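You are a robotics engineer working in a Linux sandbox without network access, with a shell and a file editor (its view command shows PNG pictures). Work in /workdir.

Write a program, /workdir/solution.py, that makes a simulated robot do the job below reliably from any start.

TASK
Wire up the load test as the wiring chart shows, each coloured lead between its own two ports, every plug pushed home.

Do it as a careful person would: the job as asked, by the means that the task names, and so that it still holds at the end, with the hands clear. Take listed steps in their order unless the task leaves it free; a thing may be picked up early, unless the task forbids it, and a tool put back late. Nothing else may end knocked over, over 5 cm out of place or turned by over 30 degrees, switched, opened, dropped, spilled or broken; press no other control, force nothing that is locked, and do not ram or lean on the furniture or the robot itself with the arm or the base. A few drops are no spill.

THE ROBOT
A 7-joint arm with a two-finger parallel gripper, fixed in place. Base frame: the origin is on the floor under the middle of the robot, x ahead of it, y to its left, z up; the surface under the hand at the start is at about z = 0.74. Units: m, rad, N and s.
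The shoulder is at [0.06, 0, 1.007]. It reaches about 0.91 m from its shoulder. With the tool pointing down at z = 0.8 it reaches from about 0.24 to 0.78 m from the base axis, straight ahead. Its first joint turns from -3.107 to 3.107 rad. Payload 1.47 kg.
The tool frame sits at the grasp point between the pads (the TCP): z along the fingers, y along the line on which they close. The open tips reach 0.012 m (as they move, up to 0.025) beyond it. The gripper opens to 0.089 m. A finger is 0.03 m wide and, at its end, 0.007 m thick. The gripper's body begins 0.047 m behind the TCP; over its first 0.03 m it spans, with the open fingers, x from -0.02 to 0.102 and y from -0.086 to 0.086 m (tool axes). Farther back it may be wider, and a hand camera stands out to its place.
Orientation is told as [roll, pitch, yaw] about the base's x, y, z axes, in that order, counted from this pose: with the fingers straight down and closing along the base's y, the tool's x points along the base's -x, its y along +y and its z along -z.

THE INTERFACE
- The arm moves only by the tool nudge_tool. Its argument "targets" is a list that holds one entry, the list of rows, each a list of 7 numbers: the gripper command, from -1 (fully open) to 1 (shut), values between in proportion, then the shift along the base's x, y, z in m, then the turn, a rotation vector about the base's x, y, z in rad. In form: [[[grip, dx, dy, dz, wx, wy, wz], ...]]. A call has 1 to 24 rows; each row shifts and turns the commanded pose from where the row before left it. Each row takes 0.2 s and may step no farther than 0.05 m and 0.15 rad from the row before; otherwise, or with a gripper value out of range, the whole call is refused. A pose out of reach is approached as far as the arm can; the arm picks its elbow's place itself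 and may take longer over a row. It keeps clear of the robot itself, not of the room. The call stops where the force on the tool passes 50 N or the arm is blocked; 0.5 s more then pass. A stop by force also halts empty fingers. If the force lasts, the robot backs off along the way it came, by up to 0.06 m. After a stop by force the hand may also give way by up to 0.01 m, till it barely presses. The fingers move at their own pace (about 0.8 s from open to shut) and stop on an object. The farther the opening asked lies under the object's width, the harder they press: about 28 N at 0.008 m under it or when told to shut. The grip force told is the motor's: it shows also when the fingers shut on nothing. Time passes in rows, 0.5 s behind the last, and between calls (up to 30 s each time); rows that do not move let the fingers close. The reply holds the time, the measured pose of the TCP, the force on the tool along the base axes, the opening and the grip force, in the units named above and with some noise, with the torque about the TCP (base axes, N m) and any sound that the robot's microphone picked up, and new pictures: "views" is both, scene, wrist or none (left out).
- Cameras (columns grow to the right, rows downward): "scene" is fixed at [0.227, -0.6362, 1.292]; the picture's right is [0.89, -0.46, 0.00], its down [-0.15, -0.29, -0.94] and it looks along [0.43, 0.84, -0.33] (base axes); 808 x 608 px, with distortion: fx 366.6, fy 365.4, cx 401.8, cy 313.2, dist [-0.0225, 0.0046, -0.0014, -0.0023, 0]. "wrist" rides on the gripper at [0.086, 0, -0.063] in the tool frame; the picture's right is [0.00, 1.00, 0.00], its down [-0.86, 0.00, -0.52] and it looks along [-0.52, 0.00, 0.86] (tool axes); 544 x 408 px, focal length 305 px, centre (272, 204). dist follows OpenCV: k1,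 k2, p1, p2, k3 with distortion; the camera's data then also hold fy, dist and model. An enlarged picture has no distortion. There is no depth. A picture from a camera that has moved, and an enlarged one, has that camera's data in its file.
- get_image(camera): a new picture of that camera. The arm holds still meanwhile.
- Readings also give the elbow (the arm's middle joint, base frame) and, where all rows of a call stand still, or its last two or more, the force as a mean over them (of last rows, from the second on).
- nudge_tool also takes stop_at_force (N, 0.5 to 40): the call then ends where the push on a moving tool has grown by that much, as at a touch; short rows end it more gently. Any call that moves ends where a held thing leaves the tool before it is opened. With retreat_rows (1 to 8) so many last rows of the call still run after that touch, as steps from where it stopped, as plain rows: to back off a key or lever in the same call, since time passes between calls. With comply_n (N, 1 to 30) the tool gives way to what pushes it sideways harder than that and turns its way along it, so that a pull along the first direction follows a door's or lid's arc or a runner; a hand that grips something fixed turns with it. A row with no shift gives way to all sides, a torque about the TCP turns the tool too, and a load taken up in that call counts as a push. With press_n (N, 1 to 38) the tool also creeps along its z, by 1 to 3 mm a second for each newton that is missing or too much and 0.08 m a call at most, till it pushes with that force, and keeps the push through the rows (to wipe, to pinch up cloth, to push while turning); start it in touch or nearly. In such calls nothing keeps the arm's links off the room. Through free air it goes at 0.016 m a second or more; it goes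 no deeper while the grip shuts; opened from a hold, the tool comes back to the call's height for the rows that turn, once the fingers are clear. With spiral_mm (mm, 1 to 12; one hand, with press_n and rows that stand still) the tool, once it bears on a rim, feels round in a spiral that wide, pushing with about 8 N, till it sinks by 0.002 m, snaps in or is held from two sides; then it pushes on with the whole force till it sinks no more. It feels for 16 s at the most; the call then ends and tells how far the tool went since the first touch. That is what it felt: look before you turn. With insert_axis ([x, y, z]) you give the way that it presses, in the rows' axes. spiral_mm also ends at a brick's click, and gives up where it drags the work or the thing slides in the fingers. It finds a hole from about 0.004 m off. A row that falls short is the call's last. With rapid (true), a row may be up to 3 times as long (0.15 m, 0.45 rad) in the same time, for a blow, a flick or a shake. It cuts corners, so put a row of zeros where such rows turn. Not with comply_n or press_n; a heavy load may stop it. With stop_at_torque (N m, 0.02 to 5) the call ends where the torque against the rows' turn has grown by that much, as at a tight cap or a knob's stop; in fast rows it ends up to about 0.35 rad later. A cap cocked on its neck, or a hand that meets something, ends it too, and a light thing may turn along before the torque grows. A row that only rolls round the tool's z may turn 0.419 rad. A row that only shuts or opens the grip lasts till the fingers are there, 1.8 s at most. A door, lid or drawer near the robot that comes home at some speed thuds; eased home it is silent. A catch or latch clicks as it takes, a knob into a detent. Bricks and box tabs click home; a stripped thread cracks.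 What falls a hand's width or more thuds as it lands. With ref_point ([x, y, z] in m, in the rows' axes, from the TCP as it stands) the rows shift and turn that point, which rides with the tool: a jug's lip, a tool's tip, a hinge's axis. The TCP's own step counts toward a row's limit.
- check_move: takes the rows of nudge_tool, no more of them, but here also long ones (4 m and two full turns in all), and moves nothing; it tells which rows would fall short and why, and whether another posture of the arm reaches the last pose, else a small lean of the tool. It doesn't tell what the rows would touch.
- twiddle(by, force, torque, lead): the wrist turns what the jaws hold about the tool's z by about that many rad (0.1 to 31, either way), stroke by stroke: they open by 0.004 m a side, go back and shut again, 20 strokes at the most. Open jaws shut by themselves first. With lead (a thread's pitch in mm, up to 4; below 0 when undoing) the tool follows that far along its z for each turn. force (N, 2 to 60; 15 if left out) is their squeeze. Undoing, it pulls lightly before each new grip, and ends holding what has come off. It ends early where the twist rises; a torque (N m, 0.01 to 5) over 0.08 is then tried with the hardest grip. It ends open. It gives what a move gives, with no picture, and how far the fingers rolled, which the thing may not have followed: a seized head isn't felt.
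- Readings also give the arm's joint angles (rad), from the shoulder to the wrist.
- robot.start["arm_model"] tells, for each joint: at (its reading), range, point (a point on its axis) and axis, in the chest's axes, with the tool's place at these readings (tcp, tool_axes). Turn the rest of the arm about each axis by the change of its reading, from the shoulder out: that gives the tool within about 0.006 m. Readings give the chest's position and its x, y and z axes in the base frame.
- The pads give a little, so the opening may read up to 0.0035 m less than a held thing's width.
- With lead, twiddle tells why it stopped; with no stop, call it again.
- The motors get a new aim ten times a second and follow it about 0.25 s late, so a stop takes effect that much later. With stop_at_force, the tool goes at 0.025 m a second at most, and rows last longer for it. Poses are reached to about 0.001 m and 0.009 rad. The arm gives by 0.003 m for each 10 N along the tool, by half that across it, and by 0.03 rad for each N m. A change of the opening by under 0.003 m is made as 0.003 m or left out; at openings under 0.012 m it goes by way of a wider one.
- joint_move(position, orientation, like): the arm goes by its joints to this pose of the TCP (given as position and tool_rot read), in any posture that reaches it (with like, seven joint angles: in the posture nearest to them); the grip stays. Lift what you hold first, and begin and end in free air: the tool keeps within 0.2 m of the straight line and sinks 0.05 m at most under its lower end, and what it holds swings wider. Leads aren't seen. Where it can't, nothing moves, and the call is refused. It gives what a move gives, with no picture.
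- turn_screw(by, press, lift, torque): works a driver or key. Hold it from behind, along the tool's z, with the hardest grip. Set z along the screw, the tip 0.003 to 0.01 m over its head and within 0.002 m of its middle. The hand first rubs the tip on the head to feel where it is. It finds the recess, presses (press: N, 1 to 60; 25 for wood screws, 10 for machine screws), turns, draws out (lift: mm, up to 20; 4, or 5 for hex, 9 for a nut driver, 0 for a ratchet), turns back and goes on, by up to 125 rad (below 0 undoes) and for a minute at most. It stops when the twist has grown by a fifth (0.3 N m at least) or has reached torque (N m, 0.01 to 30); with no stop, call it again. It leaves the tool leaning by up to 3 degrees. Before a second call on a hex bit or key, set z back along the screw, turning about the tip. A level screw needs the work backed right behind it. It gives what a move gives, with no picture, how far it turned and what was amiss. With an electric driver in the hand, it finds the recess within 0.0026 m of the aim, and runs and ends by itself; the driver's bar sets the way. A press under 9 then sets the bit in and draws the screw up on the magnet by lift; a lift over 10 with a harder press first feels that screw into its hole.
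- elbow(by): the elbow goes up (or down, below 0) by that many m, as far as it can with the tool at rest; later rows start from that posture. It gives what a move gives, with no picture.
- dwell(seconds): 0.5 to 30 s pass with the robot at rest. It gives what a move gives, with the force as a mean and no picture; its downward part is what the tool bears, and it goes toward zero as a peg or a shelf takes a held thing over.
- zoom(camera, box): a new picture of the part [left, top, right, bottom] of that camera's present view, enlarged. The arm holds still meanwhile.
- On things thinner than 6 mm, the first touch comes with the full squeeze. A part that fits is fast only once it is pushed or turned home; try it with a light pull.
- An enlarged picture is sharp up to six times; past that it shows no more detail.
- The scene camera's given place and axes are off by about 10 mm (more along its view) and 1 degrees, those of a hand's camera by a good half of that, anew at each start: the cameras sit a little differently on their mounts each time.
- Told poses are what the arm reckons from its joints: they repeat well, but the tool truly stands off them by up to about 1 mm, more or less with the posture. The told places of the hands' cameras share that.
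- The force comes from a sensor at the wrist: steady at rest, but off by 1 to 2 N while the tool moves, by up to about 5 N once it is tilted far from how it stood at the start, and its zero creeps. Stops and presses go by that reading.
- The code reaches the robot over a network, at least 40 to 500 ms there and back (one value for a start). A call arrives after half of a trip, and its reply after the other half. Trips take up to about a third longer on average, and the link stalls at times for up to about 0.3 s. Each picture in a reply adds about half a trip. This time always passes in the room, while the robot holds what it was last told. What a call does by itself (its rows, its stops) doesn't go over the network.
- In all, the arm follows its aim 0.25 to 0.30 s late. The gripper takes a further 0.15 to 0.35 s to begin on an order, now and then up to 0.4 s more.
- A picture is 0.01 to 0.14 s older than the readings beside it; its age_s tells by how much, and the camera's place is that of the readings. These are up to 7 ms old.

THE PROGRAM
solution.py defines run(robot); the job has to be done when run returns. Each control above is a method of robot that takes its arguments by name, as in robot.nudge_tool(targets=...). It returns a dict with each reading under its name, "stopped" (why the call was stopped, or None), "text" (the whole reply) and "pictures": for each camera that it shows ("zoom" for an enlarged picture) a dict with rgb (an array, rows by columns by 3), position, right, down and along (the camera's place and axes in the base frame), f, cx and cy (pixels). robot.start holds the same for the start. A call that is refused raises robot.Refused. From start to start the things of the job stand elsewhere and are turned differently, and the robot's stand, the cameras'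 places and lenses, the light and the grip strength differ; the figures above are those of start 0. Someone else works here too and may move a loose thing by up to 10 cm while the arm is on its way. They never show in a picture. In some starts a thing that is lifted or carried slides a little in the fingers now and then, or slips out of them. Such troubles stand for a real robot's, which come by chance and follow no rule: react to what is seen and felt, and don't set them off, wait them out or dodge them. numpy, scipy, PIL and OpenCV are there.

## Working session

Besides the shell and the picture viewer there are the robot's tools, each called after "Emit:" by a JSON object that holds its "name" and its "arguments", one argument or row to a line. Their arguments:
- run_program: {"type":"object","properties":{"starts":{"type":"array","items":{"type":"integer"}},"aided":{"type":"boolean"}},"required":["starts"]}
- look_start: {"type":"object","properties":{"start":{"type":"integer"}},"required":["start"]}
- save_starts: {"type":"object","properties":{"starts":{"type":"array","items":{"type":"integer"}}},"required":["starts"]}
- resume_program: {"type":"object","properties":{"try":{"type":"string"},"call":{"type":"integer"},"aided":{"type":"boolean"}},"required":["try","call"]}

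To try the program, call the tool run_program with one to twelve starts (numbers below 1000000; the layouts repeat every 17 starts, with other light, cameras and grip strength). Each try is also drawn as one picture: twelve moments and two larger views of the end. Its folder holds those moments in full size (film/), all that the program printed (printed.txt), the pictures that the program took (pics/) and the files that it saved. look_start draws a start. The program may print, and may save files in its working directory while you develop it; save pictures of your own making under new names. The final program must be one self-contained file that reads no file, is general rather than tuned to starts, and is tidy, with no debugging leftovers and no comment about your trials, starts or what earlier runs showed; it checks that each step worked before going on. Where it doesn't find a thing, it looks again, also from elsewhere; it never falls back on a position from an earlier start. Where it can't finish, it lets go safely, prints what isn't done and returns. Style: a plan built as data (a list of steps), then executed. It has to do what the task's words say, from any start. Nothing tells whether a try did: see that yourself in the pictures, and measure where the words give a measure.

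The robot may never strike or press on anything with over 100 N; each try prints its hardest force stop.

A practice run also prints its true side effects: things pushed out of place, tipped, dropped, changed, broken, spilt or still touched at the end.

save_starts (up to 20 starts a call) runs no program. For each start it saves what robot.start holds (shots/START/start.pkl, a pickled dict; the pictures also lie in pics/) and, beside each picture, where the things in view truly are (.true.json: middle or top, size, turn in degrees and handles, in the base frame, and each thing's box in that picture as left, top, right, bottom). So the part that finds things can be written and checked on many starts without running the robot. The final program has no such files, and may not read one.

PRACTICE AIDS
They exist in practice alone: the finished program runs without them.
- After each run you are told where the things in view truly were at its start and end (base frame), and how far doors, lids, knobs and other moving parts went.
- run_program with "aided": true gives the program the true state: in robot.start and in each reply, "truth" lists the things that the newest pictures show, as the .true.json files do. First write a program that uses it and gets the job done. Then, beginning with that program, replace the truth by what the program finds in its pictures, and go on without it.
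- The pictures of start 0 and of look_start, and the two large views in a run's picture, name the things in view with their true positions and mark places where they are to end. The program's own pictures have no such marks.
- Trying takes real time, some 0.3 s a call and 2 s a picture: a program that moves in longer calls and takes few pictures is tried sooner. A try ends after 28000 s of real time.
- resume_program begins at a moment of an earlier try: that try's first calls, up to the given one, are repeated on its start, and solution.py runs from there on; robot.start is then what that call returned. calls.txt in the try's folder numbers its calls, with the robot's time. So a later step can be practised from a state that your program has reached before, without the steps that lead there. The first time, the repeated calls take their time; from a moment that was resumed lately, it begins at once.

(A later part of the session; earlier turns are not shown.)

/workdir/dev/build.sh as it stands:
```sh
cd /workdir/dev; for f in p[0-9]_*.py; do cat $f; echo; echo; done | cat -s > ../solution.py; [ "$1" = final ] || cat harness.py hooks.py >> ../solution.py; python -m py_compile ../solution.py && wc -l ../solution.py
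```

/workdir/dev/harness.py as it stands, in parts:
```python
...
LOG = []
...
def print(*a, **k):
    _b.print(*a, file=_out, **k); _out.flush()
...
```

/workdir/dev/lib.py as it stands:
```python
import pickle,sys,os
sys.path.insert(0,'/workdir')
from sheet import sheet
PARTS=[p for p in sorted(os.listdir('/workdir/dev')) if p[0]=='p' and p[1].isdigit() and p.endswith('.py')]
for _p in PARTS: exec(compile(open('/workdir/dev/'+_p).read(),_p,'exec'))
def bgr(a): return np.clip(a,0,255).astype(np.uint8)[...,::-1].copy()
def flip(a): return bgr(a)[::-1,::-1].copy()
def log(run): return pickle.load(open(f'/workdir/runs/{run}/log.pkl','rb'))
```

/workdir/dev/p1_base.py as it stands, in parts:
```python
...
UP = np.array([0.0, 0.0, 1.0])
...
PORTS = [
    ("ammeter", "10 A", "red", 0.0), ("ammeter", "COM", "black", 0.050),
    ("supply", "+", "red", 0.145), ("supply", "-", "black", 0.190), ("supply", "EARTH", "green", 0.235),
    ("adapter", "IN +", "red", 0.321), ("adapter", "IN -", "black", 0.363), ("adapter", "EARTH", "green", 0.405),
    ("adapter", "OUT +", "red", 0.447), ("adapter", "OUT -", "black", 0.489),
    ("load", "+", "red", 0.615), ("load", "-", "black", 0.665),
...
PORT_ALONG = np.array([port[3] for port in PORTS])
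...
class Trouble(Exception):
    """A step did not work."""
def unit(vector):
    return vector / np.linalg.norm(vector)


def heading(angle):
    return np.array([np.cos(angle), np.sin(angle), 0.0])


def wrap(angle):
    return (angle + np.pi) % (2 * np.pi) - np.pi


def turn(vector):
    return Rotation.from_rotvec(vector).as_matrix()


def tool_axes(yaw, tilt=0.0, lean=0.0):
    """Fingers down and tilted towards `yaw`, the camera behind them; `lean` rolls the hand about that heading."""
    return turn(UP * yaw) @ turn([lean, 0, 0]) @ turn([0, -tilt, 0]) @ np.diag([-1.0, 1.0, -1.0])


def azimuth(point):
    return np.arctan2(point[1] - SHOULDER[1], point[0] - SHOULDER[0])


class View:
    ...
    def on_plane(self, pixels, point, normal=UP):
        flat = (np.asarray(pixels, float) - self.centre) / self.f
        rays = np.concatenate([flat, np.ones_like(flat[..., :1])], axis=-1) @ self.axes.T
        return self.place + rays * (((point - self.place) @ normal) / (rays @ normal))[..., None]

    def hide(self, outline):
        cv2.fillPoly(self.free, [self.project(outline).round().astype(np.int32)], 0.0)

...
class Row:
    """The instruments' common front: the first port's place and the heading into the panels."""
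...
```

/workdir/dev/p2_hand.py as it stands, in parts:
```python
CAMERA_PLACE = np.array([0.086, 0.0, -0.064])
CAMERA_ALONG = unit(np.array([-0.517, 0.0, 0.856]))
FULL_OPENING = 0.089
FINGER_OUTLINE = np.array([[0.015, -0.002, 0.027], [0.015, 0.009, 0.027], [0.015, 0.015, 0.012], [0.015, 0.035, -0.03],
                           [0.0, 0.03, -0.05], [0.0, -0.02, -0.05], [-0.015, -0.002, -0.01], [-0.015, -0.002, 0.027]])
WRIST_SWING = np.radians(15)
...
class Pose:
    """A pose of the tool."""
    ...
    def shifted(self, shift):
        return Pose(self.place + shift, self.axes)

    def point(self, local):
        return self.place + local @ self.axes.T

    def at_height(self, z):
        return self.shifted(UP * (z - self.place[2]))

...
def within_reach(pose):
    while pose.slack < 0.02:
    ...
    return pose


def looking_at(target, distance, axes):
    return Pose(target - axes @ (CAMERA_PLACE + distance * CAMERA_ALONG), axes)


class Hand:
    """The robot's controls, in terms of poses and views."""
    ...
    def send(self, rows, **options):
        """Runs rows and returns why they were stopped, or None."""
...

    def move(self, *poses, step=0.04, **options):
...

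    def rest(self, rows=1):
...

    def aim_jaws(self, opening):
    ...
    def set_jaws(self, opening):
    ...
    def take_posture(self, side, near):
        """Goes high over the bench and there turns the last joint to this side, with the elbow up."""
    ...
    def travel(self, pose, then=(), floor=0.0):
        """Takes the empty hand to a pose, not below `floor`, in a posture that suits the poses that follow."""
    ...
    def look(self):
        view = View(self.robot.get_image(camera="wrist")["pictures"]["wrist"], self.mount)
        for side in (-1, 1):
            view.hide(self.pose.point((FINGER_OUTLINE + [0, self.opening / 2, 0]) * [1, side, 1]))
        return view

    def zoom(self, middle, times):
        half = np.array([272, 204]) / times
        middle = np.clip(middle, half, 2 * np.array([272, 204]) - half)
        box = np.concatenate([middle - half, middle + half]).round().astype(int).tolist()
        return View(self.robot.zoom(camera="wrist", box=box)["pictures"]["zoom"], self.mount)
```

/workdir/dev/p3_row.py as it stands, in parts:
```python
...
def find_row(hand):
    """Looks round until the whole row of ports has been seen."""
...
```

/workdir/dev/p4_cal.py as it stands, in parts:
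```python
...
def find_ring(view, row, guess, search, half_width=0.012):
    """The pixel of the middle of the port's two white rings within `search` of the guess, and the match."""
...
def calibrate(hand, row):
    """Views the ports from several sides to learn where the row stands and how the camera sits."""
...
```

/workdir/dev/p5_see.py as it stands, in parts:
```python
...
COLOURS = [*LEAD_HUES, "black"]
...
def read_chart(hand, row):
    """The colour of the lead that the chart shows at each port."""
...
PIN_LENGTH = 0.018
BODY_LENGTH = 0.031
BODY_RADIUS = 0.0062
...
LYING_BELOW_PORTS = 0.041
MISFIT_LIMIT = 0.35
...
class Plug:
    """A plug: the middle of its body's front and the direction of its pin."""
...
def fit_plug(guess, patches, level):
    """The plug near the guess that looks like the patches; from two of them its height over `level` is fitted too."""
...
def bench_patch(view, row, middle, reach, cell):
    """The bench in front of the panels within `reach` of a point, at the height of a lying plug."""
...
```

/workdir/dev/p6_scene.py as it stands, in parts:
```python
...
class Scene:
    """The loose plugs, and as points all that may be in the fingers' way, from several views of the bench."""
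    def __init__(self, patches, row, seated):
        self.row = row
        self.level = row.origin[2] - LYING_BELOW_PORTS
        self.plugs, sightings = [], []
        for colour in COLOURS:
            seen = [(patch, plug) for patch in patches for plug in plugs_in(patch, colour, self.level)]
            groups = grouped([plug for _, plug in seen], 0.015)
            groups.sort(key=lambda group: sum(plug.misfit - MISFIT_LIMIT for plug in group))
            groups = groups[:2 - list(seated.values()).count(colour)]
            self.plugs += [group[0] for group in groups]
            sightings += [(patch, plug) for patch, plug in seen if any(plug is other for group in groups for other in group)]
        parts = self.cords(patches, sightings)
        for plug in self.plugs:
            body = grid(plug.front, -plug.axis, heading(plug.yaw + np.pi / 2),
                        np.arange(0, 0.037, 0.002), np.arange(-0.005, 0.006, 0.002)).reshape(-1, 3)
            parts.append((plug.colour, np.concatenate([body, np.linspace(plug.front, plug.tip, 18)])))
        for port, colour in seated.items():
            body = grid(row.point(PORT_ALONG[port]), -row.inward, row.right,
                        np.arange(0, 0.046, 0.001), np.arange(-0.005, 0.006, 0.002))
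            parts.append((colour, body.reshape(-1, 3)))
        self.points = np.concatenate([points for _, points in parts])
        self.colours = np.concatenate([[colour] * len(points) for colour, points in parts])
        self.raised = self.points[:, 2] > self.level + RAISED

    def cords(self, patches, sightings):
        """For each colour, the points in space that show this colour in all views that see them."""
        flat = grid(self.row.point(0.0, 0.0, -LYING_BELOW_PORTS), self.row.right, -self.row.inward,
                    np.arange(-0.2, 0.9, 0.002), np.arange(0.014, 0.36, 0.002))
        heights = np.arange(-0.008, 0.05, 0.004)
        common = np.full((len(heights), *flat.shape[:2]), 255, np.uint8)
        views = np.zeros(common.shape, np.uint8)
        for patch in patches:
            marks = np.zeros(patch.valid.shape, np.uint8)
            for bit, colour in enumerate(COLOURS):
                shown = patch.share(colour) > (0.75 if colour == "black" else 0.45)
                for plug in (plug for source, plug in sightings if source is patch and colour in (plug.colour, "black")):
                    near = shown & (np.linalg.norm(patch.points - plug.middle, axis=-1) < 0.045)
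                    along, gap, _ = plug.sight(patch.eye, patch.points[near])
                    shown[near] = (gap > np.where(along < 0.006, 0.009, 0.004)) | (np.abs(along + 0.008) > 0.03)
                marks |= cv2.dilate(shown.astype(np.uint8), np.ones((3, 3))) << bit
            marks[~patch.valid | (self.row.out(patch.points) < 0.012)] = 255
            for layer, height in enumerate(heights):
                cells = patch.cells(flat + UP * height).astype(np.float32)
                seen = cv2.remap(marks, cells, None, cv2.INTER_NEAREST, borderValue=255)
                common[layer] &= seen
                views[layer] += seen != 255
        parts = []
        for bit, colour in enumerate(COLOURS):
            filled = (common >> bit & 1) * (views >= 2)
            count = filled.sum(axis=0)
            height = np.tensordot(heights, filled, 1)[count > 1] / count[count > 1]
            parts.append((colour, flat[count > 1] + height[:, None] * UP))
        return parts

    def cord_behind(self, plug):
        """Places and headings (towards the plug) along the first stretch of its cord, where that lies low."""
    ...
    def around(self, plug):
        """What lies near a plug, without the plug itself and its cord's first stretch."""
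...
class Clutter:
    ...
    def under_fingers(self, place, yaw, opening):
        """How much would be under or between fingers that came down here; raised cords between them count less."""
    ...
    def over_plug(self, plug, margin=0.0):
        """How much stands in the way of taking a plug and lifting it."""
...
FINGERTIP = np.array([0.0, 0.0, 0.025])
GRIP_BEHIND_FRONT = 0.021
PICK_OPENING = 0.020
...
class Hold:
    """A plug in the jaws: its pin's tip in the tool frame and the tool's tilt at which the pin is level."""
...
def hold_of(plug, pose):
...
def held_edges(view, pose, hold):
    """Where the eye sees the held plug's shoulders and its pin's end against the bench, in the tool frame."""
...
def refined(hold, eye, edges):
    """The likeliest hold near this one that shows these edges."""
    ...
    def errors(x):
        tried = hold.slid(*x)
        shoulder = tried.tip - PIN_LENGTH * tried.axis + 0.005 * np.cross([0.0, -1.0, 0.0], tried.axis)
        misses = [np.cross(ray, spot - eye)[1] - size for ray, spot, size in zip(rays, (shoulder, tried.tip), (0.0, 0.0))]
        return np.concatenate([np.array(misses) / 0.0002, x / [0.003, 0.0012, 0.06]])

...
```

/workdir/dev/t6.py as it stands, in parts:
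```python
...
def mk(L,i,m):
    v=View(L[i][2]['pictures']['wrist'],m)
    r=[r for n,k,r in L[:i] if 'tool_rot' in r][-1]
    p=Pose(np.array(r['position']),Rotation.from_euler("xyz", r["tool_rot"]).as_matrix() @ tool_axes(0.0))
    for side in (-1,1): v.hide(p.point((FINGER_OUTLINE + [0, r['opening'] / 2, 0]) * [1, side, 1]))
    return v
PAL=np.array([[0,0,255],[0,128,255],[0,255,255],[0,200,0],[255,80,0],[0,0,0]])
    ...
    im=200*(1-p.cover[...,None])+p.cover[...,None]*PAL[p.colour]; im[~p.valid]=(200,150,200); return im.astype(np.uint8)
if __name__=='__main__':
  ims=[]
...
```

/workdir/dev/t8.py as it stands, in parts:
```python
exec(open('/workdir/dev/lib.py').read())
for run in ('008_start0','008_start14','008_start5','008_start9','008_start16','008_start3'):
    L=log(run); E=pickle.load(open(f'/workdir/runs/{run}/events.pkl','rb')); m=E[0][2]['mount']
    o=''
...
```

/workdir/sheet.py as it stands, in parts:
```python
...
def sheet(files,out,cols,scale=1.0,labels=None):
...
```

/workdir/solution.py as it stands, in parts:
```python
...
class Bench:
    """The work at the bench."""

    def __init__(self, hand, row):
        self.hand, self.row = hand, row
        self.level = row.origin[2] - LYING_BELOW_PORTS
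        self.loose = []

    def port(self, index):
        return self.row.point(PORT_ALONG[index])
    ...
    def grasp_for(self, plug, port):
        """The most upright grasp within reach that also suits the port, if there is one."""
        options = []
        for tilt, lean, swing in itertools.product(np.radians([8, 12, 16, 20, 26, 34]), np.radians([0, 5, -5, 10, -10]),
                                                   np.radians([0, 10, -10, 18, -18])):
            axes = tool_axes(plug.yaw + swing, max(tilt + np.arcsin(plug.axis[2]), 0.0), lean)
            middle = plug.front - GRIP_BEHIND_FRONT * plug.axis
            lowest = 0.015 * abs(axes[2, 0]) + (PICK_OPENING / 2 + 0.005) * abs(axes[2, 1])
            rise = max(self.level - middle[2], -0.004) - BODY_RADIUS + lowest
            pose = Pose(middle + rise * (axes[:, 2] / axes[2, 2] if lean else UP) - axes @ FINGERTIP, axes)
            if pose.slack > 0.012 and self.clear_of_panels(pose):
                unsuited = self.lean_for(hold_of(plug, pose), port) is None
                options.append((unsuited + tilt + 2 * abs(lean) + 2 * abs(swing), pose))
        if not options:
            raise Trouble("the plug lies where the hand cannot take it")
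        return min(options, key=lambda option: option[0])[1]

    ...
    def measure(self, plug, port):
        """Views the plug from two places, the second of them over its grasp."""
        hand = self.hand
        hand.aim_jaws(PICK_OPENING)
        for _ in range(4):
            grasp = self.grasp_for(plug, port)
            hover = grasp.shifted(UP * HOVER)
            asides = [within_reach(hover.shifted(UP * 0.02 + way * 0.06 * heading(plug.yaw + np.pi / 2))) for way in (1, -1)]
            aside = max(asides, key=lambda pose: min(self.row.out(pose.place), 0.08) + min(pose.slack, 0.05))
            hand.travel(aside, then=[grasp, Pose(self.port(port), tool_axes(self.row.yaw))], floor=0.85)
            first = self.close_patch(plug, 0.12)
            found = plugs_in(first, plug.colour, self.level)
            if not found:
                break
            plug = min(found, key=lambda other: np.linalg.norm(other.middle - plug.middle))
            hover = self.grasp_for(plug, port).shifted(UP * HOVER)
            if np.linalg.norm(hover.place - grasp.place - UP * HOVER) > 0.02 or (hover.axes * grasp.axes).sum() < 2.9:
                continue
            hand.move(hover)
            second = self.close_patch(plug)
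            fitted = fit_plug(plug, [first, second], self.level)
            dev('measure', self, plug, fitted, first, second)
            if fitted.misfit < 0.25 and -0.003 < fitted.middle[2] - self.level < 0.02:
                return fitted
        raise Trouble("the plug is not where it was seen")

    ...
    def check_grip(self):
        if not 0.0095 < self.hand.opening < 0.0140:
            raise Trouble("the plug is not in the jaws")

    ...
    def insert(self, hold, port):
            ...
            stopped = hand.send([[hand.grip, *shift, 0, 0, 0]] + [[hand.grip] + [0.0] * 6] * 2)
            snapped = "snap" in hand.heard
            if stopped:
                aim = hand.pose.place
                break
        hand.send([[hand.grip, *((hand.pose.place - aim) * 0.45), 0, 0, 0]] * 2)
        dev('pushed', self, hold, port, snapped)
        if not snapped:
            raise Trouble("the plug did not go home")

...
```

```bash
cd /workdir; sed -i 's/zip(rays, (shoulder, tried.tip), (0.0, 0.0))/zip(rays, (shoulder, tried.tip), (0.0, 0.0008))/' dev/p6_scene.py
cat > dev/p7_job.py <<'E'
HOVER = 0.055
CARRY = 0.035
SNAG = 7.0
INSTRUMENT_TOP = 0.89
HAND_CORNERS = np.array([[x, side * y, z] for side in (-1, 1) for x, y, z in (
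    (-0.022, 0.088, -0.045), (0.104, 0.088, -0.045), (-0.03, 0.088, -0.10), (0.12, 0.04, -0.064),
    (-0.016, 0.04, -0.02), (0.016, 0.04, -0.02), (-0.015, 0.02, 0.025), (0.015, 0.02, 0.025))])


def on_bench(spot, axes, opening, level):
    """The pose in which the fingertips just touch the bench on both sides of a spot."""
    lowest = 0.015 * abs(axes[2, 0]) + (opening / 2 + 0.005) * abs(axes[2, 1])
    rise = level - BODY_RADIUS + lowest - spot[2]
    aside = axes[:, 2] - (axes[:, 2] @ unit(axes[:, 0] * [1, 1, 0])) * unit(axes[:, 0] * [1, 1, 0])
    return Pose(spot + rise * aside / aside[2] - axes @ FINGERTIP, axes)


class Bench:
    """The work at the bench."""

    def __init__(self, hand, row):
        self.hand, self.row = hand, row
        self.level = row.origin[2] - LYING_BELOW_PORTS
        self.seated = {}
        self.tried = []
        self.scene = None

    def port(self, index, out=0.0, up=0.0):
        return self.row.point(PORT_ALONG[index], out, up)

    def possible(self, pose):
        """Whether the arm reaches a pose with the hand clear of the instruments."""
        corners = pose.point(HAND_CORNERS)
        return pose.slack > 0.012 and bool(np.all((self.row.out(corners) > 0.004) | (corners[:, 2] > INSTRUMENT_TOP)))

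    def survey(self, shift=0.0, back=0.0):
        """Looks down on the bench from five places."""
        hand, row = self.hand, self.row
        stations = [(0.0, 0.22), (0.17, 0.28), (0.34, 0.20), (0.51, 0.28), (0.68, 0.22)]
        patches = []
        hand.aim_jaws(FULL_OPENING)
        for along, out in stations[::1 if row.along(hand.pose.place) < 0.34 else -1]:
            eye = row.point(along + shift, out + back, 0.28)
            twist = hand.side * max(hand.side * wrap(row.yaw - azimuth(eye)), -0.9 * WRIST_SWING)
            axes = tool_axes(azimuth(eye) + twist, np.radians(-6))
            hand.travel(within_reach(Pose(eye - axes @ CAMERA_PLACE, axes)), floor=0.92)
            view = hand.look()
            patches.append(bench_patch(view, row, row.point(row.along(view.place), 0.15), 0.27, 0.001))
        self.scene = Scene(patches, row, self.seated)
        dev('scene', self)

    def lean_for(self, hold, port):
        for lean in np.radians([0, 8, -8, 16, -16, 24, -24]):
            if hold.pose(self.port(port, -0.035), self.row.yaw, lean).slack > 0.015:
                return lean
        return None

    def grasp_for(self, plug, port):
        """The most upright grasp with which the plug can be taken to the port, or None."""
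        for tilt, lean in sorted(itertools.product([8, 12, 16, 20, 24], [0, 5, -5, 10, -10]),
                                 key=lambda angles: angles[0] + 2 * abs(angles[1])):
            axes = tool_axes(plug.yaw, max(np.radians(tilt) + np.arcsin(plug.axis[2]), 0.0), np.radians(lean))
            spot = plug.front - GRIP_BEHIND_FRONT * plug.axis
            pose = on_bench(spot, axes, PICK_OPENING, max(self.level, spot[2] - 0.004))
            hold = hold_of(plug, pose)
            twists = pose.twist, hold.pose(self.port(port), self.row.yaw).twist
            one_side = min(max(twists), -min(twists)) < 2 * WRIST_SWING and np.ptp(twists) < 2.4
            if one_side and self.possible(pose) and self.lean_for(hold, port) is not None:
                return pose
        return None

    def measure(self, plug, port):
        """Views the plug from two places, the second of them over its grasp."""
        hand = self.hand
        hand.aim_jaws(PICK_OPENING)
        hover = self.grasp_for(plug, port).shifted(UP * HOVER)
        asides = [within_reach(hover.shifted(UP * 0.02 + way * 0.06 * heading(plug.yaw + np.pi / 2))) for way in (1, -1)]
        aside = max(asides, key=lambda pose: min(self.row.out(pose.place), 0.08) + min(pose.slack, 0.05))
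        hand.travel(aside, then=[hover, Pose(self.port(port, 0.04), tool_axes(self.row.yaw))], floor=0.85)
        patches = [bench_patch(hand.look(), self.row, plug.middle, 0.07, 0.0005)]
        hand.move(hover)
        patches.append(bench_patch(hand.look(), self.row, plug.middle, 0.07, 0.0005))
        flat = fit_plug(plug, patches[1:], self.level)
        free = fit_plug(flat, patches, self.level)
        found = free if free.middle[2] > self.level + 0.0028 and free.misfit < 0.15 else flat
        dev('measure', self, plug, found, free)
        if found.misfit > MISFIT_LIMIT or np.linalg.norm(found.middle - plug.middle) > 0.015:
            raise Trouble("the plug is not where it was seen")
        return found

    def lower(self, pose, force=4.0):
        """Lowers the fingers to a pose on the bench, and returns how far above it they came to rest."""
        hand = self.hand
        if not hand.move(pose.shifted(UP * 0.025), pose.shifted(UP * 0.006), step=0.005, stop_at_force=force + 3):
            hand.move(pose.shifted(-UP * 0.003), step=0.0015, stop_at_force=force)
        touch = hand.pose.place[2] - pose.place[2]
        hand.move(hand.pose.shifted(UP * 0.0005))
        return touch

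    def pick(self, plug, port):
        hand = self.hand
        plug = self.measure(plug, port)
        grasp = self.grasp_for(plug, port)
        if grasp is None:
            raise Trouble("the plug lies where the hand cannot take it")
        touch = self.lower(grasp)
        if touch > 0.005:
            raise Trouble("something is under the fingers")
        hand.set_jaws(0.0)
        hand.rest()
        hold = hold_of(plug, hand.pose.shifted(-UP * (min(touch, 0.001) + 0.0008)))
        dev('grasped', self, hold, touch)
        self.check_grip()
        return hold

    def holds_plug(self):
        return 0.0105 < self.hand.opening < 0.0142

    def check_grip(self):
        if not self.holds_plug():
            raise Trouble("the plug is not in the jaws")

    def carry(self, *poses):
        if stopped := self.hand.move(*poses, step=0.005, stop_at_force=SNAG):
            raise Trouble(f"the lead did not follow ({stopped})")

    def let_go(self):
        """Opens the jaws a little and rises."""
        hand = self.hand
        hand.set_jaws(min(hand.opening + 0.008, PICK_OPENING))
        away = max(0.06 - self.row.out(hand.pose.place), 0.0) * -self.row.inward
        hand.move(hand.pose.shifted(UP * 0.03 + away / 3), step=0.005, stop_at_force=SNAG)
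        hand.move(hand.pose.shifted(away).at_height(0.87), step=0.02)

    def inspect(self, hold, port, lean):
        """Holds the plug in front of its port, pin dipped towards the bench, and sees how it sits in the jaws."""
        hand = self.hand
        dip = hold.tilt + np.radians(12)
        self.carry(within_reach(hold.pose(self.port(port, 0.10, CARRY), self.row.yaw, lean, dip)))
        self.check_grip()
        view = hand.zoom(hand.pose.point(hold.tip * [0.8, 0, 1]), 3)
        edges = held_edges(view, hand.pose, hold)
        seen = refined(hold, (view.place - hand.pose.place) @ hand.pose.axes, edges) if edges else hold
        dev('inspect', self, hold, seen, len(edges))
        return seen

    def sight_port(self, hold, port, lean):
        """Brings the pin before the port and returns the port's place as the camera sees it from there."""
        hand, row = self.hand, self.row
        self.carry(*(hold.pose(self.port(port, out, up), row.yaw, lean) for out, up in ((0.04, 0.02), (0.016, 0.0))))
        self.check_grip()
        view = hand.zoom(self.port(port), 3)
        pixel, match = find_ring(view, row, self.port(port), 0.003, 0.0045)
        seen = view.on_plane(pixel, row.origin, row.inward) if match > 0.45 else self.port(port)
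        dev('port', self, port, seen, match)
        return seen

    def push(self, hold, entering):
        """Pushes the plug in step by step, giving way sideways, and unloads it; tells if it snapped and how deep."""
        hand, row = self.hand, self.row
        hand.rest(2)
        zero, aim, snapped = hand.force, hand.pose.place, False
        for _ in range(30):
            force = hand.force - zero
            push, depth = -force @ row.inward, -row.out(hand.pose.point(hold.tip))
            dev('push', self, hold, force, aim)
            if snapped or depth > 0.024 or push > (40 if depth > 0.007 else entering):
                break
            shift = row.inward * (0.0035 if depth > 0.007 else 0.0025) + (force + push * row.inward) * 0.0002
            stopped = hand.send([[hand.grip, *shift, 0, 0, 0]] + [[hand.grip] + [0.0] * 6] * 2)
            aim, snapped = hand.pose.place if stopped else aim + shift, "snap" in hand.heard
            if stopped:
                break
        hand.send([[hand.grip, *((hand.pose.place - aim) * 0.45), 0, 0, 0]] * 2)
        dev('pushed', self, snapped, depth)
        return snapped or "snap" in hand.heard, depth

    def regrip(self, port, lean, tilt):
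        """Takes a plug that is part way in afresh, so that it lies as the socket holds it."""
        hand = self.hand
        hand.set_jaws(0.018)
        axes = tool_axes(self.row.yaw, tilt, lean)
        hand.move(Pose(self.port(port, 0.028, -0.0045) - axes @ FINGERTIP, axes), step=0.003, stop_at_force=SNAG)
        hand.set_jaws(0.0)
        self.check_grip()
        return Hold((self.port(port, -0.011) - hand.pose.place) @ hand.pose.axes, tilt)

    def insert(self, hold, port):
        hand, row = self.hand, self.row
        lean = self.lean_for(hold, port)
        self.carry(hand.pose.at_height(hold.pose(self.port(port, 0.0, CARRY), row.yaw).place[2]))
        for attempt, rise in enumerate((0.0, 0.0, 0.002, -0.002)):
            hold = self.inspect(hold, port, lean)
            if not 0.0 < hold.tilt < 0.6 or (lean := self.lean_for(hold, port)) is None:
                raise Trouble("the plug has turned in the jaws")
            target = self.sight_port(hold, port, lean) + UP * rise
            for out in (0.006, 0.003):
                self.carry(hold.pose(target - out * row.inward, row.yaw, lean))
            snapped, depth = self.push(hold, 14 + 3 * attempt)
            if snapped or depth > 0.007:
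                break
            ray = unit(hold.tip - CAMERA_PLACE)
            hold = Hold(hold.tip + ray * (0.0015 - depth) / (hand.pose.axes @ ray @ row.inward), hold.tilt)
            self.carry(hand.pose.shifted(-0.02 * row.inward))
        else:
            raise Trouble("the pin did not find the socket")
        for _ in range(3):
            if not snapped:
                snapped, _ = self.push(self.regrip(port, lean, max(hold.tilt, np.radians(8))), 40)
        if not snapped:
            hand.set_jaws(PICK_OPENING)
            raise Trouble("the plug did not go home")

    def plug_in(self, plug, port):
        try:
            hold = self.pick(plug, port)
            try:
                self.insert(hold, port)
            except Trouble:
                if self.holds_plug():
                    self.put_down(plug, hold)
                raise
            self.seated[port] = plug.colour
        finally:
            self.let_go()

    def free_place(self, plug, clutter, near, port, reach):
        """Where within `reach` of a place the plug could best lie to be taken next."""
        options = []
        twist = wrap(plug.yaw - self.row.yaw)
        yaws = {plug.yaw - np.clip(twist - np.clip(twist, -limit, limit), -1.7, 1.7) for limit in (0.0, 0.6)}
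        for radius, bearing, yaw in itertools.product(np.linspace(0.0, reach, 7), np.arange(16) * np.pi / 8, yaws):
            middle = near * [1, 1, 0] + radius * heading(bearing) + UP * self.level
            lying = Plug(plug.colour, middle + heading(yaw) * BODY_LENGTH / 2, heading(yaw))
            out, off = self.row.out(middle), abs(self.row.along(middle) - PORT_ALONG[port])
            crossed = sum(clutter.under_fingers(place, yaw, 0.0) > 8 for place in np.linspace(near, middle, 6)[2:])
            cost = (clutter.over_plug(lying, 0.002) + 0.3 * clutter.over_plug(lying, 0.01) + 3 * crossed + 100 * radius
                    + 30 * off + 1000 * max(0.075 - out, out - 0.19, 0.0))
            options.append((cost, lying))
        options.sort(key=lambda option: option[0])
        return next((lying for _, lying in options[:40] if self.grasp_for(lying, port)), options[0][1])

    def put_down(self, plug, hold):
        """Lays the held plug on a free place nearby."""
        hand = self.hand
        axis = unit(hand.pose.axes @ hold.axis * [1, 1, 0])
        held = Plug(plug.colour, hand.pose.point(hold.tip) - axis * PIN_LENGTH, axis)
        port = int(np.abs(PORT_ALONG - self.row.along(held.middle)).argmin())
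        lying = self.free_place(held, self.scene.around(plug), held.middle, port, 0.08)
        pose = self.grasp_for(lying, port) or on_bench(held.middle, hand.pose.axes, 0.0, self.level)
        hand.move(pose.at_height(hand.pose.place[2]), step=0.005, stop_at_force=SNAG)
        self.lower(hand.pose.at_height(pose.place[2]))

    def handles(self, plug, clutter):
        """The places on a plug and its cord where it may be gripped, as (cost, pose, opening), the freest first."""
        spots = [(plug.front - behind * plug.axis, plug.yaw, 0.021) for behind in (0.02, 0.01, 0.03, 0.0, 0.04)]
        spots += [(place, yaw, 0.014) for place, yaw in self.scene.cord_behind(plug)[1:]]
        options = []
        for (place, yaw, opening), (tilt, lean) in itertools.product(spots, (
                (3, 0), (12, 0), (25, 0), (3, 15), (3, -15), (20, 20), (20, -20))):
            pose = on_bench(place, tool_axes(yaw, np.radians(tilt), np.radians(lean)), opening, self.level)
            if self.possible(pose) and (opening > 0.02 or not lean):
                cost = (clutter.under_fingers(place, yaw, opening) + 0.2 * clutter.under_fingers(place, yaw, opening + 0.008)
                        + 100 * np.linalg.norm(place - plug.middle) + 0.3 * (tilt + abs(lean))
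                        + 20 * sum(np.linalg.norm(pose.place - other) < 0.012 for other in self.tried))
                options.append((cost, pose, opening))
        return sorted(options, key=lambda option: option[0])

    def shift(self, plug, port):
        """Draws a plug that cannot be taken where it lies to a free place."""
        hand = self.hand
        clutter = self.scene.around(plug)
        handles = self.handles(plug, clutter)
        if not handles:
            raise Trouble("the lead lies where the hand cannot take it")
        cost, grasp, opening = handles[0]
        lying = self.free_place(plug, clutter, plug.middle, port, 0.10)
        spin = turn(UP * wrap(lying.yaw - plug.yaw))
        goal = within_reach(Pose(lying.middle + spin @ (grasp.place - plug.middle), spin @ grasp.axes))
        dev('shift', self, plug, lying, grasp, opening, cost)
        self.tried.append(grasp.place)
        hand.aim_jaws(opening)
        hand.travel(grasp.shifted(UP * HOVER), then=[goal], floor=0.85)
        try:
            if (touch := self.lower(grasp, 6.0)) > 0.006:
                raise Trouble("something is under the fingers")
            hand.set_jaws(0.0)
            dev('shifting', self, touch)
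            if hand.opening < 0.0015:
                raise Trouble("the lead is not in the jaws")
            hand.move(hand.pose.shifted(UP * 0.012), goal.shifted(UP * 0.012), step=0.005, stop_at_force=SNAG)
            self.lower(hand.pose.at_height(goal.place[2] + 0.002))
        finally:
            self.let_go()
E
cat > dev/p8_plan.py <<'E'
CORD_LENGTH = 0.46
FREE = 3


def cord_path(start, start_way, end, end_way):
    """Points of a smooth curve as long as a cord that leaves its two ends in these directions."""
    t = np.linspace(0, 1, 60)[:, None]
    curves = [(1 - t) ** 3 * start + 3 * (1 - t) ** 2 * t * (start + handle * start_way)
              + 3 * (1 - t) * t ** 2 * (end + handle * end_way) + t ** 3 * end for handle in np.arange(0.02, 0.36, 0.01)]
    return min(curves, key=lambda curve: abs(np.linalg.norm(np.diff(curve, axis=0), axis=1).sum() - CORD_LENGTH))


def effort(bench, plug, port):
    """How awkward it is to put this plug into this port now, for this step and for the plugs that are left."""
    row, scene = bench.row, bench.scene
    others = [other for other in scene.plugs if other is not plug]
    mates = [other for other in others if other.colour == plug.colour]
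    ends = [(bench.port(other, 0.041), -row.inward) for other, colour in bench.seated.items() if colour == plug.colour]
    ends += [(mate.rear, -mate.axis) for mate in mates] + [(plug.rear, -plug.axis)]
    path = cord_path(bench.port(port, 0.041), -row.inward, *ends[0])[:30 if mates else None]
    path = np.concatenate([np.linspace(bench.port(port), path[0], 6), path])
    cost = 2 * abs(row.along(plug.middle) - PORT_ALONG[port])
    for other in others:
        gap = np.linalg.norm(path[:, None, :2] - np.linspace(other.tip, other.rear, 7)[:, :2], axis=-1).min()
        cost += np.clip((0.04 - gap) / 0.025, 0, 1)
    for mate in mates:
        spare = next(other for other, colour in enumerate(bench.chart) if colour == plug.colour and other != port)
        cost += 0.7 * ((row.along(mate.middle) - row.along(plug.middle)) * (spare - port) < 0)
    return cost


def next_steps(bench, setbacks):
    """The possible steps (action, plug, port), the best first."""
    steps = []
    for plug in bench.scene.plugs:
        crowded = bench.scene.around(plug).over_plug(plug) > FREE
        for port, colour in enumerate(bench.chart):
            if colour == plug.colour and port not in bench.seated:
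                direct = not crowded and bench.grasp_for(plug, port) is not None
                cost = effort(bench, plug, port) + 0.9 * (not direct) + 0.3 * setbacks.count(port)
                steps.append((cost, bench.plug_in if direct else bench.shift, plug, port))
    return sorted(steps, key=lambda step: step[0])


def run(robot):
    hand = Hand(robot)
    hand.take_posture(hand.side, hand.pose.place)
    row = calibrate(hand, find_row(hand))
    bench = Bench(hand, row)
    dev('row', bench)
    bench.chart = read_chart(hand, row)
    setbacks, blind = [], 0
    for _ in range(30):
        if len(bench.seated) == len(PORTS):
            break
        bench.survey(0.08 * (blind % 2), 0.05 * (blind > 1))
        steps = next_steps(bench, setbacks)
        if not steps:
            blind += 1
            print('NOTHING SEEN')
            if blind > 3:
                break
            continue
        blind = 0
        cost, action, plug, port = steps[0]
        print('STEP', (plug.colour, port), action.__name__, round(cost, 2))
        try:
            action(plug, port)
        except Trouble as trouble:
            setbacks.append(port)
            print('TROUBLE', (plug.colour, port), trouble)
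    print('SEATED', len(bench.seated))
    bench.survey()
E
python - <<'E'
s=open('/workdir/dev/p2_hand.py').read()
s=s.replace('''    def zoom(self, middle, times):
        half = np.array([272, 204]) / times
        middle = np.clip(middle, half, 2 * np.array([272, 204]) - half)
''','''    def zoom(self, point, times):
        ahead = (point - self.pose.point(CAMERA_PLACE)) @ self.pose.axes @ CAMERA_AXES - self.mount[:3]
        half = PICTURE_MIDDLE / times
        middle = np.clip(PICTURE_MIDDLE + FOCAL_LENGTH * ahead[:2] / ahead[2], half, 2 * PICTURE_MIDDLE - half)
''')
s=s.replace('''CAMERA_ALONG = unit(np.array([-0.517, 0.0, 0.856]))
''','''CAMERA_AXES = np.array([[0.0, 1.0, 0.0], [-0.856, 0.0, -0.517], [-0.517, 0.0, 0.856]]).T
PICTURE_MIDDLE = np.array([272, 204])
FOCAL_LENGTH = 305
''').replace("distance * CAMERA_ALONG","distance * CAMERA_AXES[:, 2]")
open('/workdir/dev/p2_hand.py','w').write(s)
E
cat > dev/hooks.py <<'E'


def _truth(hand, colour, near):
    T = [r['truth'] for n, k, r in LOG if 'truth' in r]
    T = [t for t in (T[-1] if T else []) if t['name'] == colour + ' plug']
    return min(T, key=lambda t: np.linalg.norm(np.array(t['centre']) - near), default=None)
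EVENTS = []
_last = {}
def dev(tag, bench, *a):
    hand, row = bench.hand, bench.row
    mm = lambda v: np.round(np.asarray(v) * 1000, 1).tolist()
    rc = lambda p: mm([row.along(p), row.out(p), p[2] - bench.level])
    deg = lambda x: round(float(np.degrees(x)), 1)
    info = {}
    if tag == 'row':
        print('>> row', row.origin.tolist(), row.yaw, 'mount', mm(hand.mount)); info = dict(origin=row.origin, yaw=row.yaw, mount=hand.mount)
    if tag == 'scene':
        sc = bench.scene
        print('>> scene', len(sc.plugs), '+', len(bench.seated), [(p.colour[:3], *np.round(rc(p.middle)[:2]).astype(int).tolist(), round(float(p.misfit), 2), sc.around(p).over_plug(p)) for p in sc.plugs])
        info = dict(seated=dict(bench.seated), plugs=[(p.colour, p.front, p.axis) for p in sc.plugs])
    if tag == 'measure':
        plug, fit, free = a; _last['colour'] = plug.colour
        print('>> measure', rc(fit.middle), 'yaw %.0f misfit %.2f moved %.1f free z %.1f pitch %.1f misfit %.2f' % (deg(wrap(fit.yaw - row.yaw)), fit.misfit, np.linalg.norm(fit.middle - plug.middle) * 1e3, rc(free.middle)[2], deg(np.arcsin(free.axis[2])), free.misfit))
    if tag == 'grasped':
        h = a[0]; print('>> grasped dz', mm(a[1]), 'tip', mm(h.tip), 'tilt', deg(h.tilt), 'open', hand.opening)
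    if tag == 'inspect':
        h, s, n = a; print('>> inspect', n, mm(s.tip - h.tip), deg(s.tilt - h.tilt)); info = dict(tip=h.tip, tilt=h.tilt, place=hand.pose.place, axes=hand.pose.axes)
    if tag == 'port':
        port, seen, match = a; _last['port'] = seen; e = seen - bench.port(port); print('>> port r %.1f u %.1f match %.2f' % (e @ row.right * 1e3, e[2] * 1e3, match))
    if tag == 'push':
        h, f, aim = a; e = hand.pose.point(h.tip) - _last['port']
        print('>> push d %.1f r %.1f u %.1f  F %.1f r %.1f u %.1f lead %.1f' % (e @ row.inward * 1e3, e @ row.right * 1e3, e[2] * 1e3, -f @ row.inward, f @ row.right, f[2], (aim - hand.pose.place) @ row.inward * 1e3), hand.heard)
    if tag == 'pushed':
        print('>> pushed', a[0], mm(a[1]), 'F', hand.force.round(1).tolist())
    if tag == 'shift':
        plug, lying, grasp, opening, cost = a
        print('>> shift', rc(plug.middle)[:2], deg(wrap(plug.yaw - row.yaw)), '->', rc(lying.middle)[:2], deg(wrap(lying.yaw - row.yaw)), 'grip at', mm((grasp.place - plug.front) @ plug.axis), 'w', opening, 'cost %.1f' % cost)
    if tag == 'shifting':
        print('>> shifting dz', mm(a[0]), 'open', hand.opening)
    EVENTS.append((tag, len(LOG), info)); _pickle.dump(EVENTS, open('events.pkl', 'wb'))
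E
cat > dev/t9.py <<'E'
exec(open('/workdir/dev/t6.py').read().split("if __name__")[0])
def dev(*a): pass
def draw(sc,extra=()):
    row=sc.row; im=np.full((340,1000,3),200,np.uint8)
    px=lambda p:(int((row.along(p)+.15)*1000),int(row.out(p)*1000))
    for k in np.argsort(sc.points[:,2]):
        p=sc.points[k]; c=PAL[COLOURS.index(sc.colours[k])].tolist()
        if sc.raised[k]: cv2.circle(im,px(p),1,c,-1)
        else: cv2.circle(im,px(p),1,[int(.45*x+.55*200) for x in c],-1)
    for p in sc.plugs:
        n=sc.around(p).over_plug(p)
        cv2.putText(im,str(n),(px(p.tip)[0]-8,px(p.tip)[1]-4),0,.45,(255,0,255) if n>3 else (255,255,255),1)
        for q,y in sc.cord_behind(p): cv2.circle(im,px(q),1,(255,255,255),-1)
    return im
def patches_at(L,I,m,row): 
    return [bench_patch(v,row,row.point(row.along(v.place),.15),.27,.001) for v in (mk(L,i,m) for i in I)]
if __name__=='__main__':
  ims=[]
  for run,seated in (('008_start9',{1:'yellow',5:'yellow',3:'black',6:'black',9:'blue',11:'blue',10:'orange'}),('008_start16',{0:'red',2:'red',1:'yellow',4:'green',6:'black',9:'blue',11:'blue',10:'orange'}),('008_start0',{p:c for p,c in enumerate(('red', 'yellow', 'red', 'black', 'green', 'yellow', 'black', 'green', 'orange', 'blue', 'orange', 'blue')) if p!=8})):
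    L=log(run); E=pickle.load(open(f'/workdir/runs/{run}/events.pkl','rb')); e=E[0][2]; row=Row(e['origin'],e['yaw'])
    I=[i for i,(n,k,r) in enumerate(L) if n=='get_image']
    first=[i for i in I if i>E[0][1]][1:5]
    for J,st in ((first,{}),(I[-4:],seated)):
        t=time.time(); sc=Scene(patches_at(L,J,e['mount'],row),row,st); print(run,len(sc.plugs),len(sc.points),[round(p.misfit,2) for p in sc.plugs],'%.1fs'%(time.time()-t))
        ims.append(draw(sc))
  sheet(ims,'v/a.png',2,.8)
E
python dev/t9.py
```

```text
008_start9 12 4480 [np.float64(0.02), np.float64(0.02), np.float64(0.02), np.float64(0.04), np.float64(0.03), np.float64(0.06), np.float64(0.03), np.float64(0.04), np.float64(0.01), np.float64(0.01), np.float64(0.01), np.float64(0.02)] 5.9s
008_start9 5 5149 [np.float64(0.02), np.float64(0.06), np.float64(0.06), np.float64(0.04), np.float64(0.1)] 3.3s
008_start16 12 3814 [np.float64(0.02), np.float64(0.03), np.float64(0.02), np.float64(0.06), np.float64(0.09), np.float64(0.15), np.float64(0.1), np.float64(0.13), np.float64(0.03), np.float64(0.04), np.float64(0.04), np.float64(0.04)] 4.7s
008_start16 4 5278 [np.float64(0.14), np.float64(0.07), np.float64(0.16), np.float64(0.14)] 2.1s
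008_start0 12 4786 [np.float64(0.02), np.float64(0.02), np.float64(0.02), np.float64(0.02), np.float64(0.07), np.float64(0.06), np.float64(0.03), np.float64(0.05), np.float64(0.02), np.float64(0.02), np.float64(0.01), np.float64(0.01)] 5.7s
008_start0 1 6019 [np.float64(0.27)] 1.8s
```

View /workdir/v/a.png

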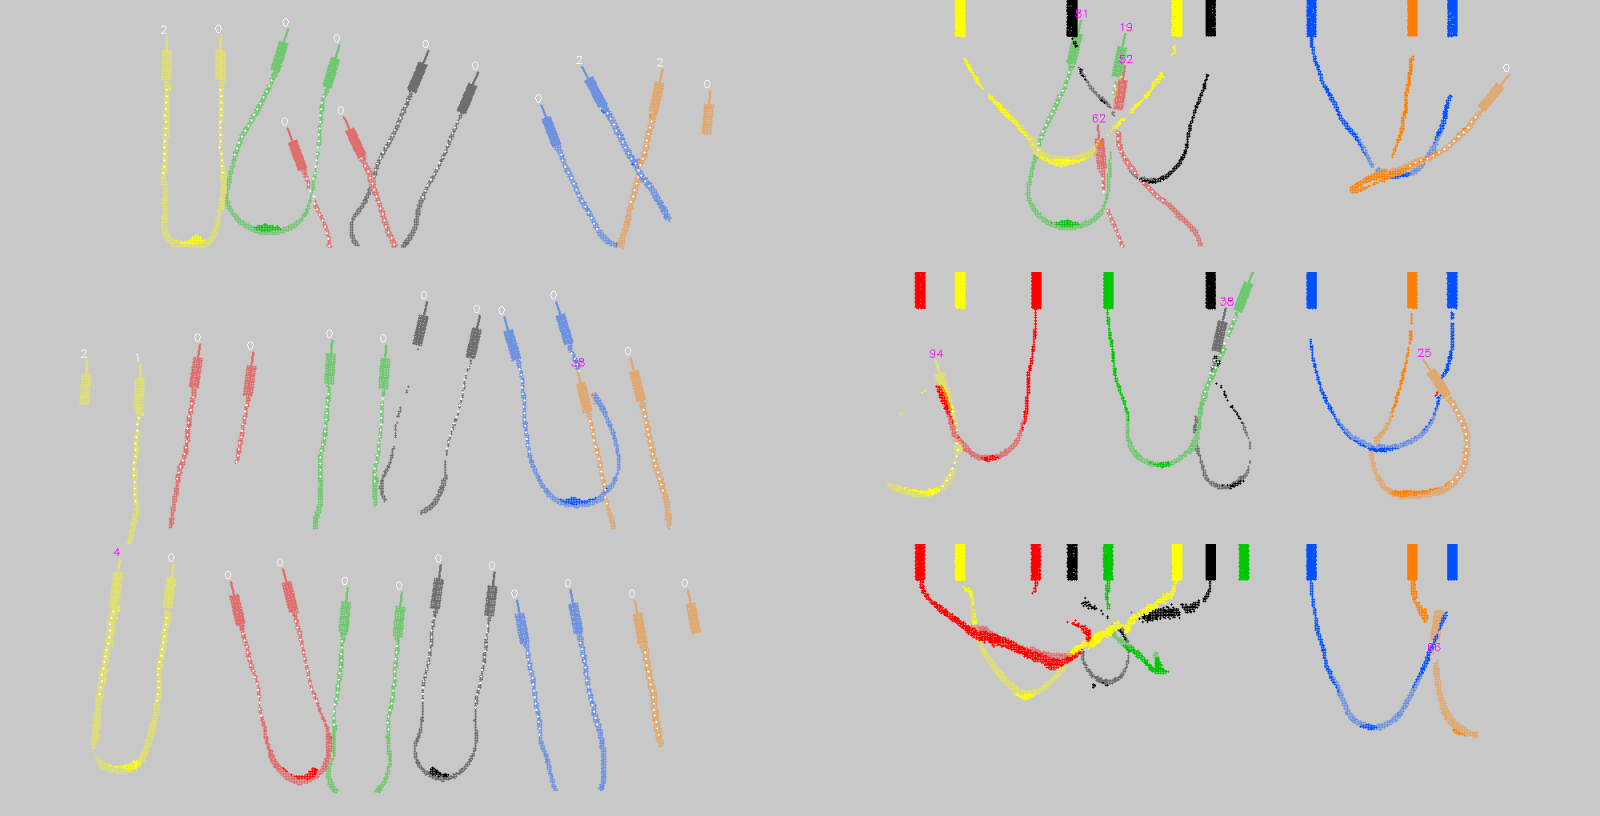

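```bash
cd /workdir; python - <<'E'
s=open('/workdir/dev/p2_hand.py').read()
s=s.replace('''        for side in (-1, 1):
            view.hide(self.pose.point((FINGER_OUTLINE + [0, self.opening / 2, 0]) * [1, side, 1]))
''','''        finger = FINGER_OUTLINE + [0.0, self.opening / 2, -0.012 * (self.opening / FULL_OPENING) ** 3]
        for side in (-1, 1):
            view.hide(self.pose.point(finger * [1, side, 1]))
''')
open('/workdir/dev/p2_hand.py','w').write(s)
s=open('/workdir/dev/t6.py').read()
s=s.replace("[0, r['opening'] / 2, 0]","[0, r['opening'] / 2, -0.012*(r['opening']/.089)**3]")
open('/workdir/dev/t6.py','w').write(s)
s=open('/workdir/dev/p6_scene.py').read()
s=s.replace('(0.75 if colour == "black" else 0.45)','(0.62 if colour == "black" else 0.45)')
s=s.replace('''            parts.append((colour, body.reshape(-1, 3)))
        self.points''','''            stub = np.linspace(row.point(PORT_ALONG[port], 0.046), row.point(PORT_ALONG[port], 0.06), 14)
            parts.append((colour, np.concatenate([body.reshape(-1, 3), stub])))
        self.points''')
open('/workdir/dev/p6_scene.py','w').write(s)
s=open('/workdir/dev/p7_job.py').read()
s=s.replace("[(0.0, 0.22), (0.17, 0.28), (0.34, 0.20), (0.51, 0.28), (0.68, 0.22)]","[(-0.04, 0.20), (0.10, 0.27), (0.26, 0.19), (0.42, 0.27), (0.58, 0.19), (0.72, 0.26)]").replace("from five places","from six places")
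open('/workdir/dev/p7_job.py','w').write(s)
E
cat > dev/rep.py <<'E'
import sys,re
only='-f' in sys.argv
for run in [a for a in sys.argv[1:] if a[0]!='-']:
    txt=open(f'/workdir/runs/{run}/out.txt').read()
    print('==',run,'steps',txt.count('STEP '),'shifts',txt.count(') shift '),*re.findall(r'SEATED \d+|NOTHING SEEN|^\w*Error.*|^\S*Trouble.*|stops so far: \d+, the hardest at \d+ N$',txt,re.M)[-2:],*re.findall(r'real \d+',txt))
    for blk in txt.split('STEP ')[1:]:
        L=blk.split('\n'); g=re.match(r"\('(\w+)', (\d+)\) (\w+) (\S+)",L[0]); o=f'{g.group(1)[:3]}{g.group(2)}'.ljust(6)
        c=re.search(r'\[(\d+)\]',blk); o+=f'#{c.group(1)} ' if c else ''; odd=g.group(3)!='plug_in'
        P=[]
        for l in L:
            if l.startswith('>> measure'):
                g=re.search(r'\[(\S+), (\S+), (\S+)\] yaw (\S+) misfit (\S+) moved (\S+)',l); o+=f'({float(g.group(1)):.0f},{float(g.group(2)):.0f},{float(g.group(3)):.0f}) y{g.group(4)} m{g.group(5)}'
            if l.startswith('>> grasped'):
                g=re.search(r'dz (\S+) .* tilt (\S+) open (\S+)',l); o+=f' dz{g.group(1)} t{float(g.group(2)):.0f} o{float(g.group(3))*1e3:.1f}'
            if l.startswith('>> inspect'): o+=' I'+l[11:].replace(', ',','); odd|='U' in o[-60:] and o.count(' I')>1
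            if l.startswith('>> port'):
                g=re.search(r'r (\S+) u (\S+) match (\S+)',l); o+=' P%s,%s,%s'%g.groups()
            if l.startswith('>> push '): P.append([float(x) for x in re.search(r'd (\S+) r (\S+) u (\S+)  F (\S+) r (\S+) u (\S+)',l).groups()])
            if l.startswith('>> pushed'):
                fr=[p[3] for p in P if 5<p[0]<11]
                o+=f' {"S" if "True" in l else "U"} fr{max(fr,default=0):.0f} F{max(p[3] for p in P):.0f} d{P[-1][0]} r{P[-1][1]} u{P[-1][2]}'; P=[]; odd|='True' not in l
            if l.startswith('>> shift'): o+=' '+re.sub(r'\.\d\b','',l[3:]).replace(', ',',') if l.startswith('>> shift ') else l[11:]
        tr=[l.split(') ',1)[-1][:60] for l in L if l.startswith('TROUBLE')]
        if tr or odd or not only: print(o,*tr)
E
bash dev/build.sh
```

```text
1181 ../solution.py
```

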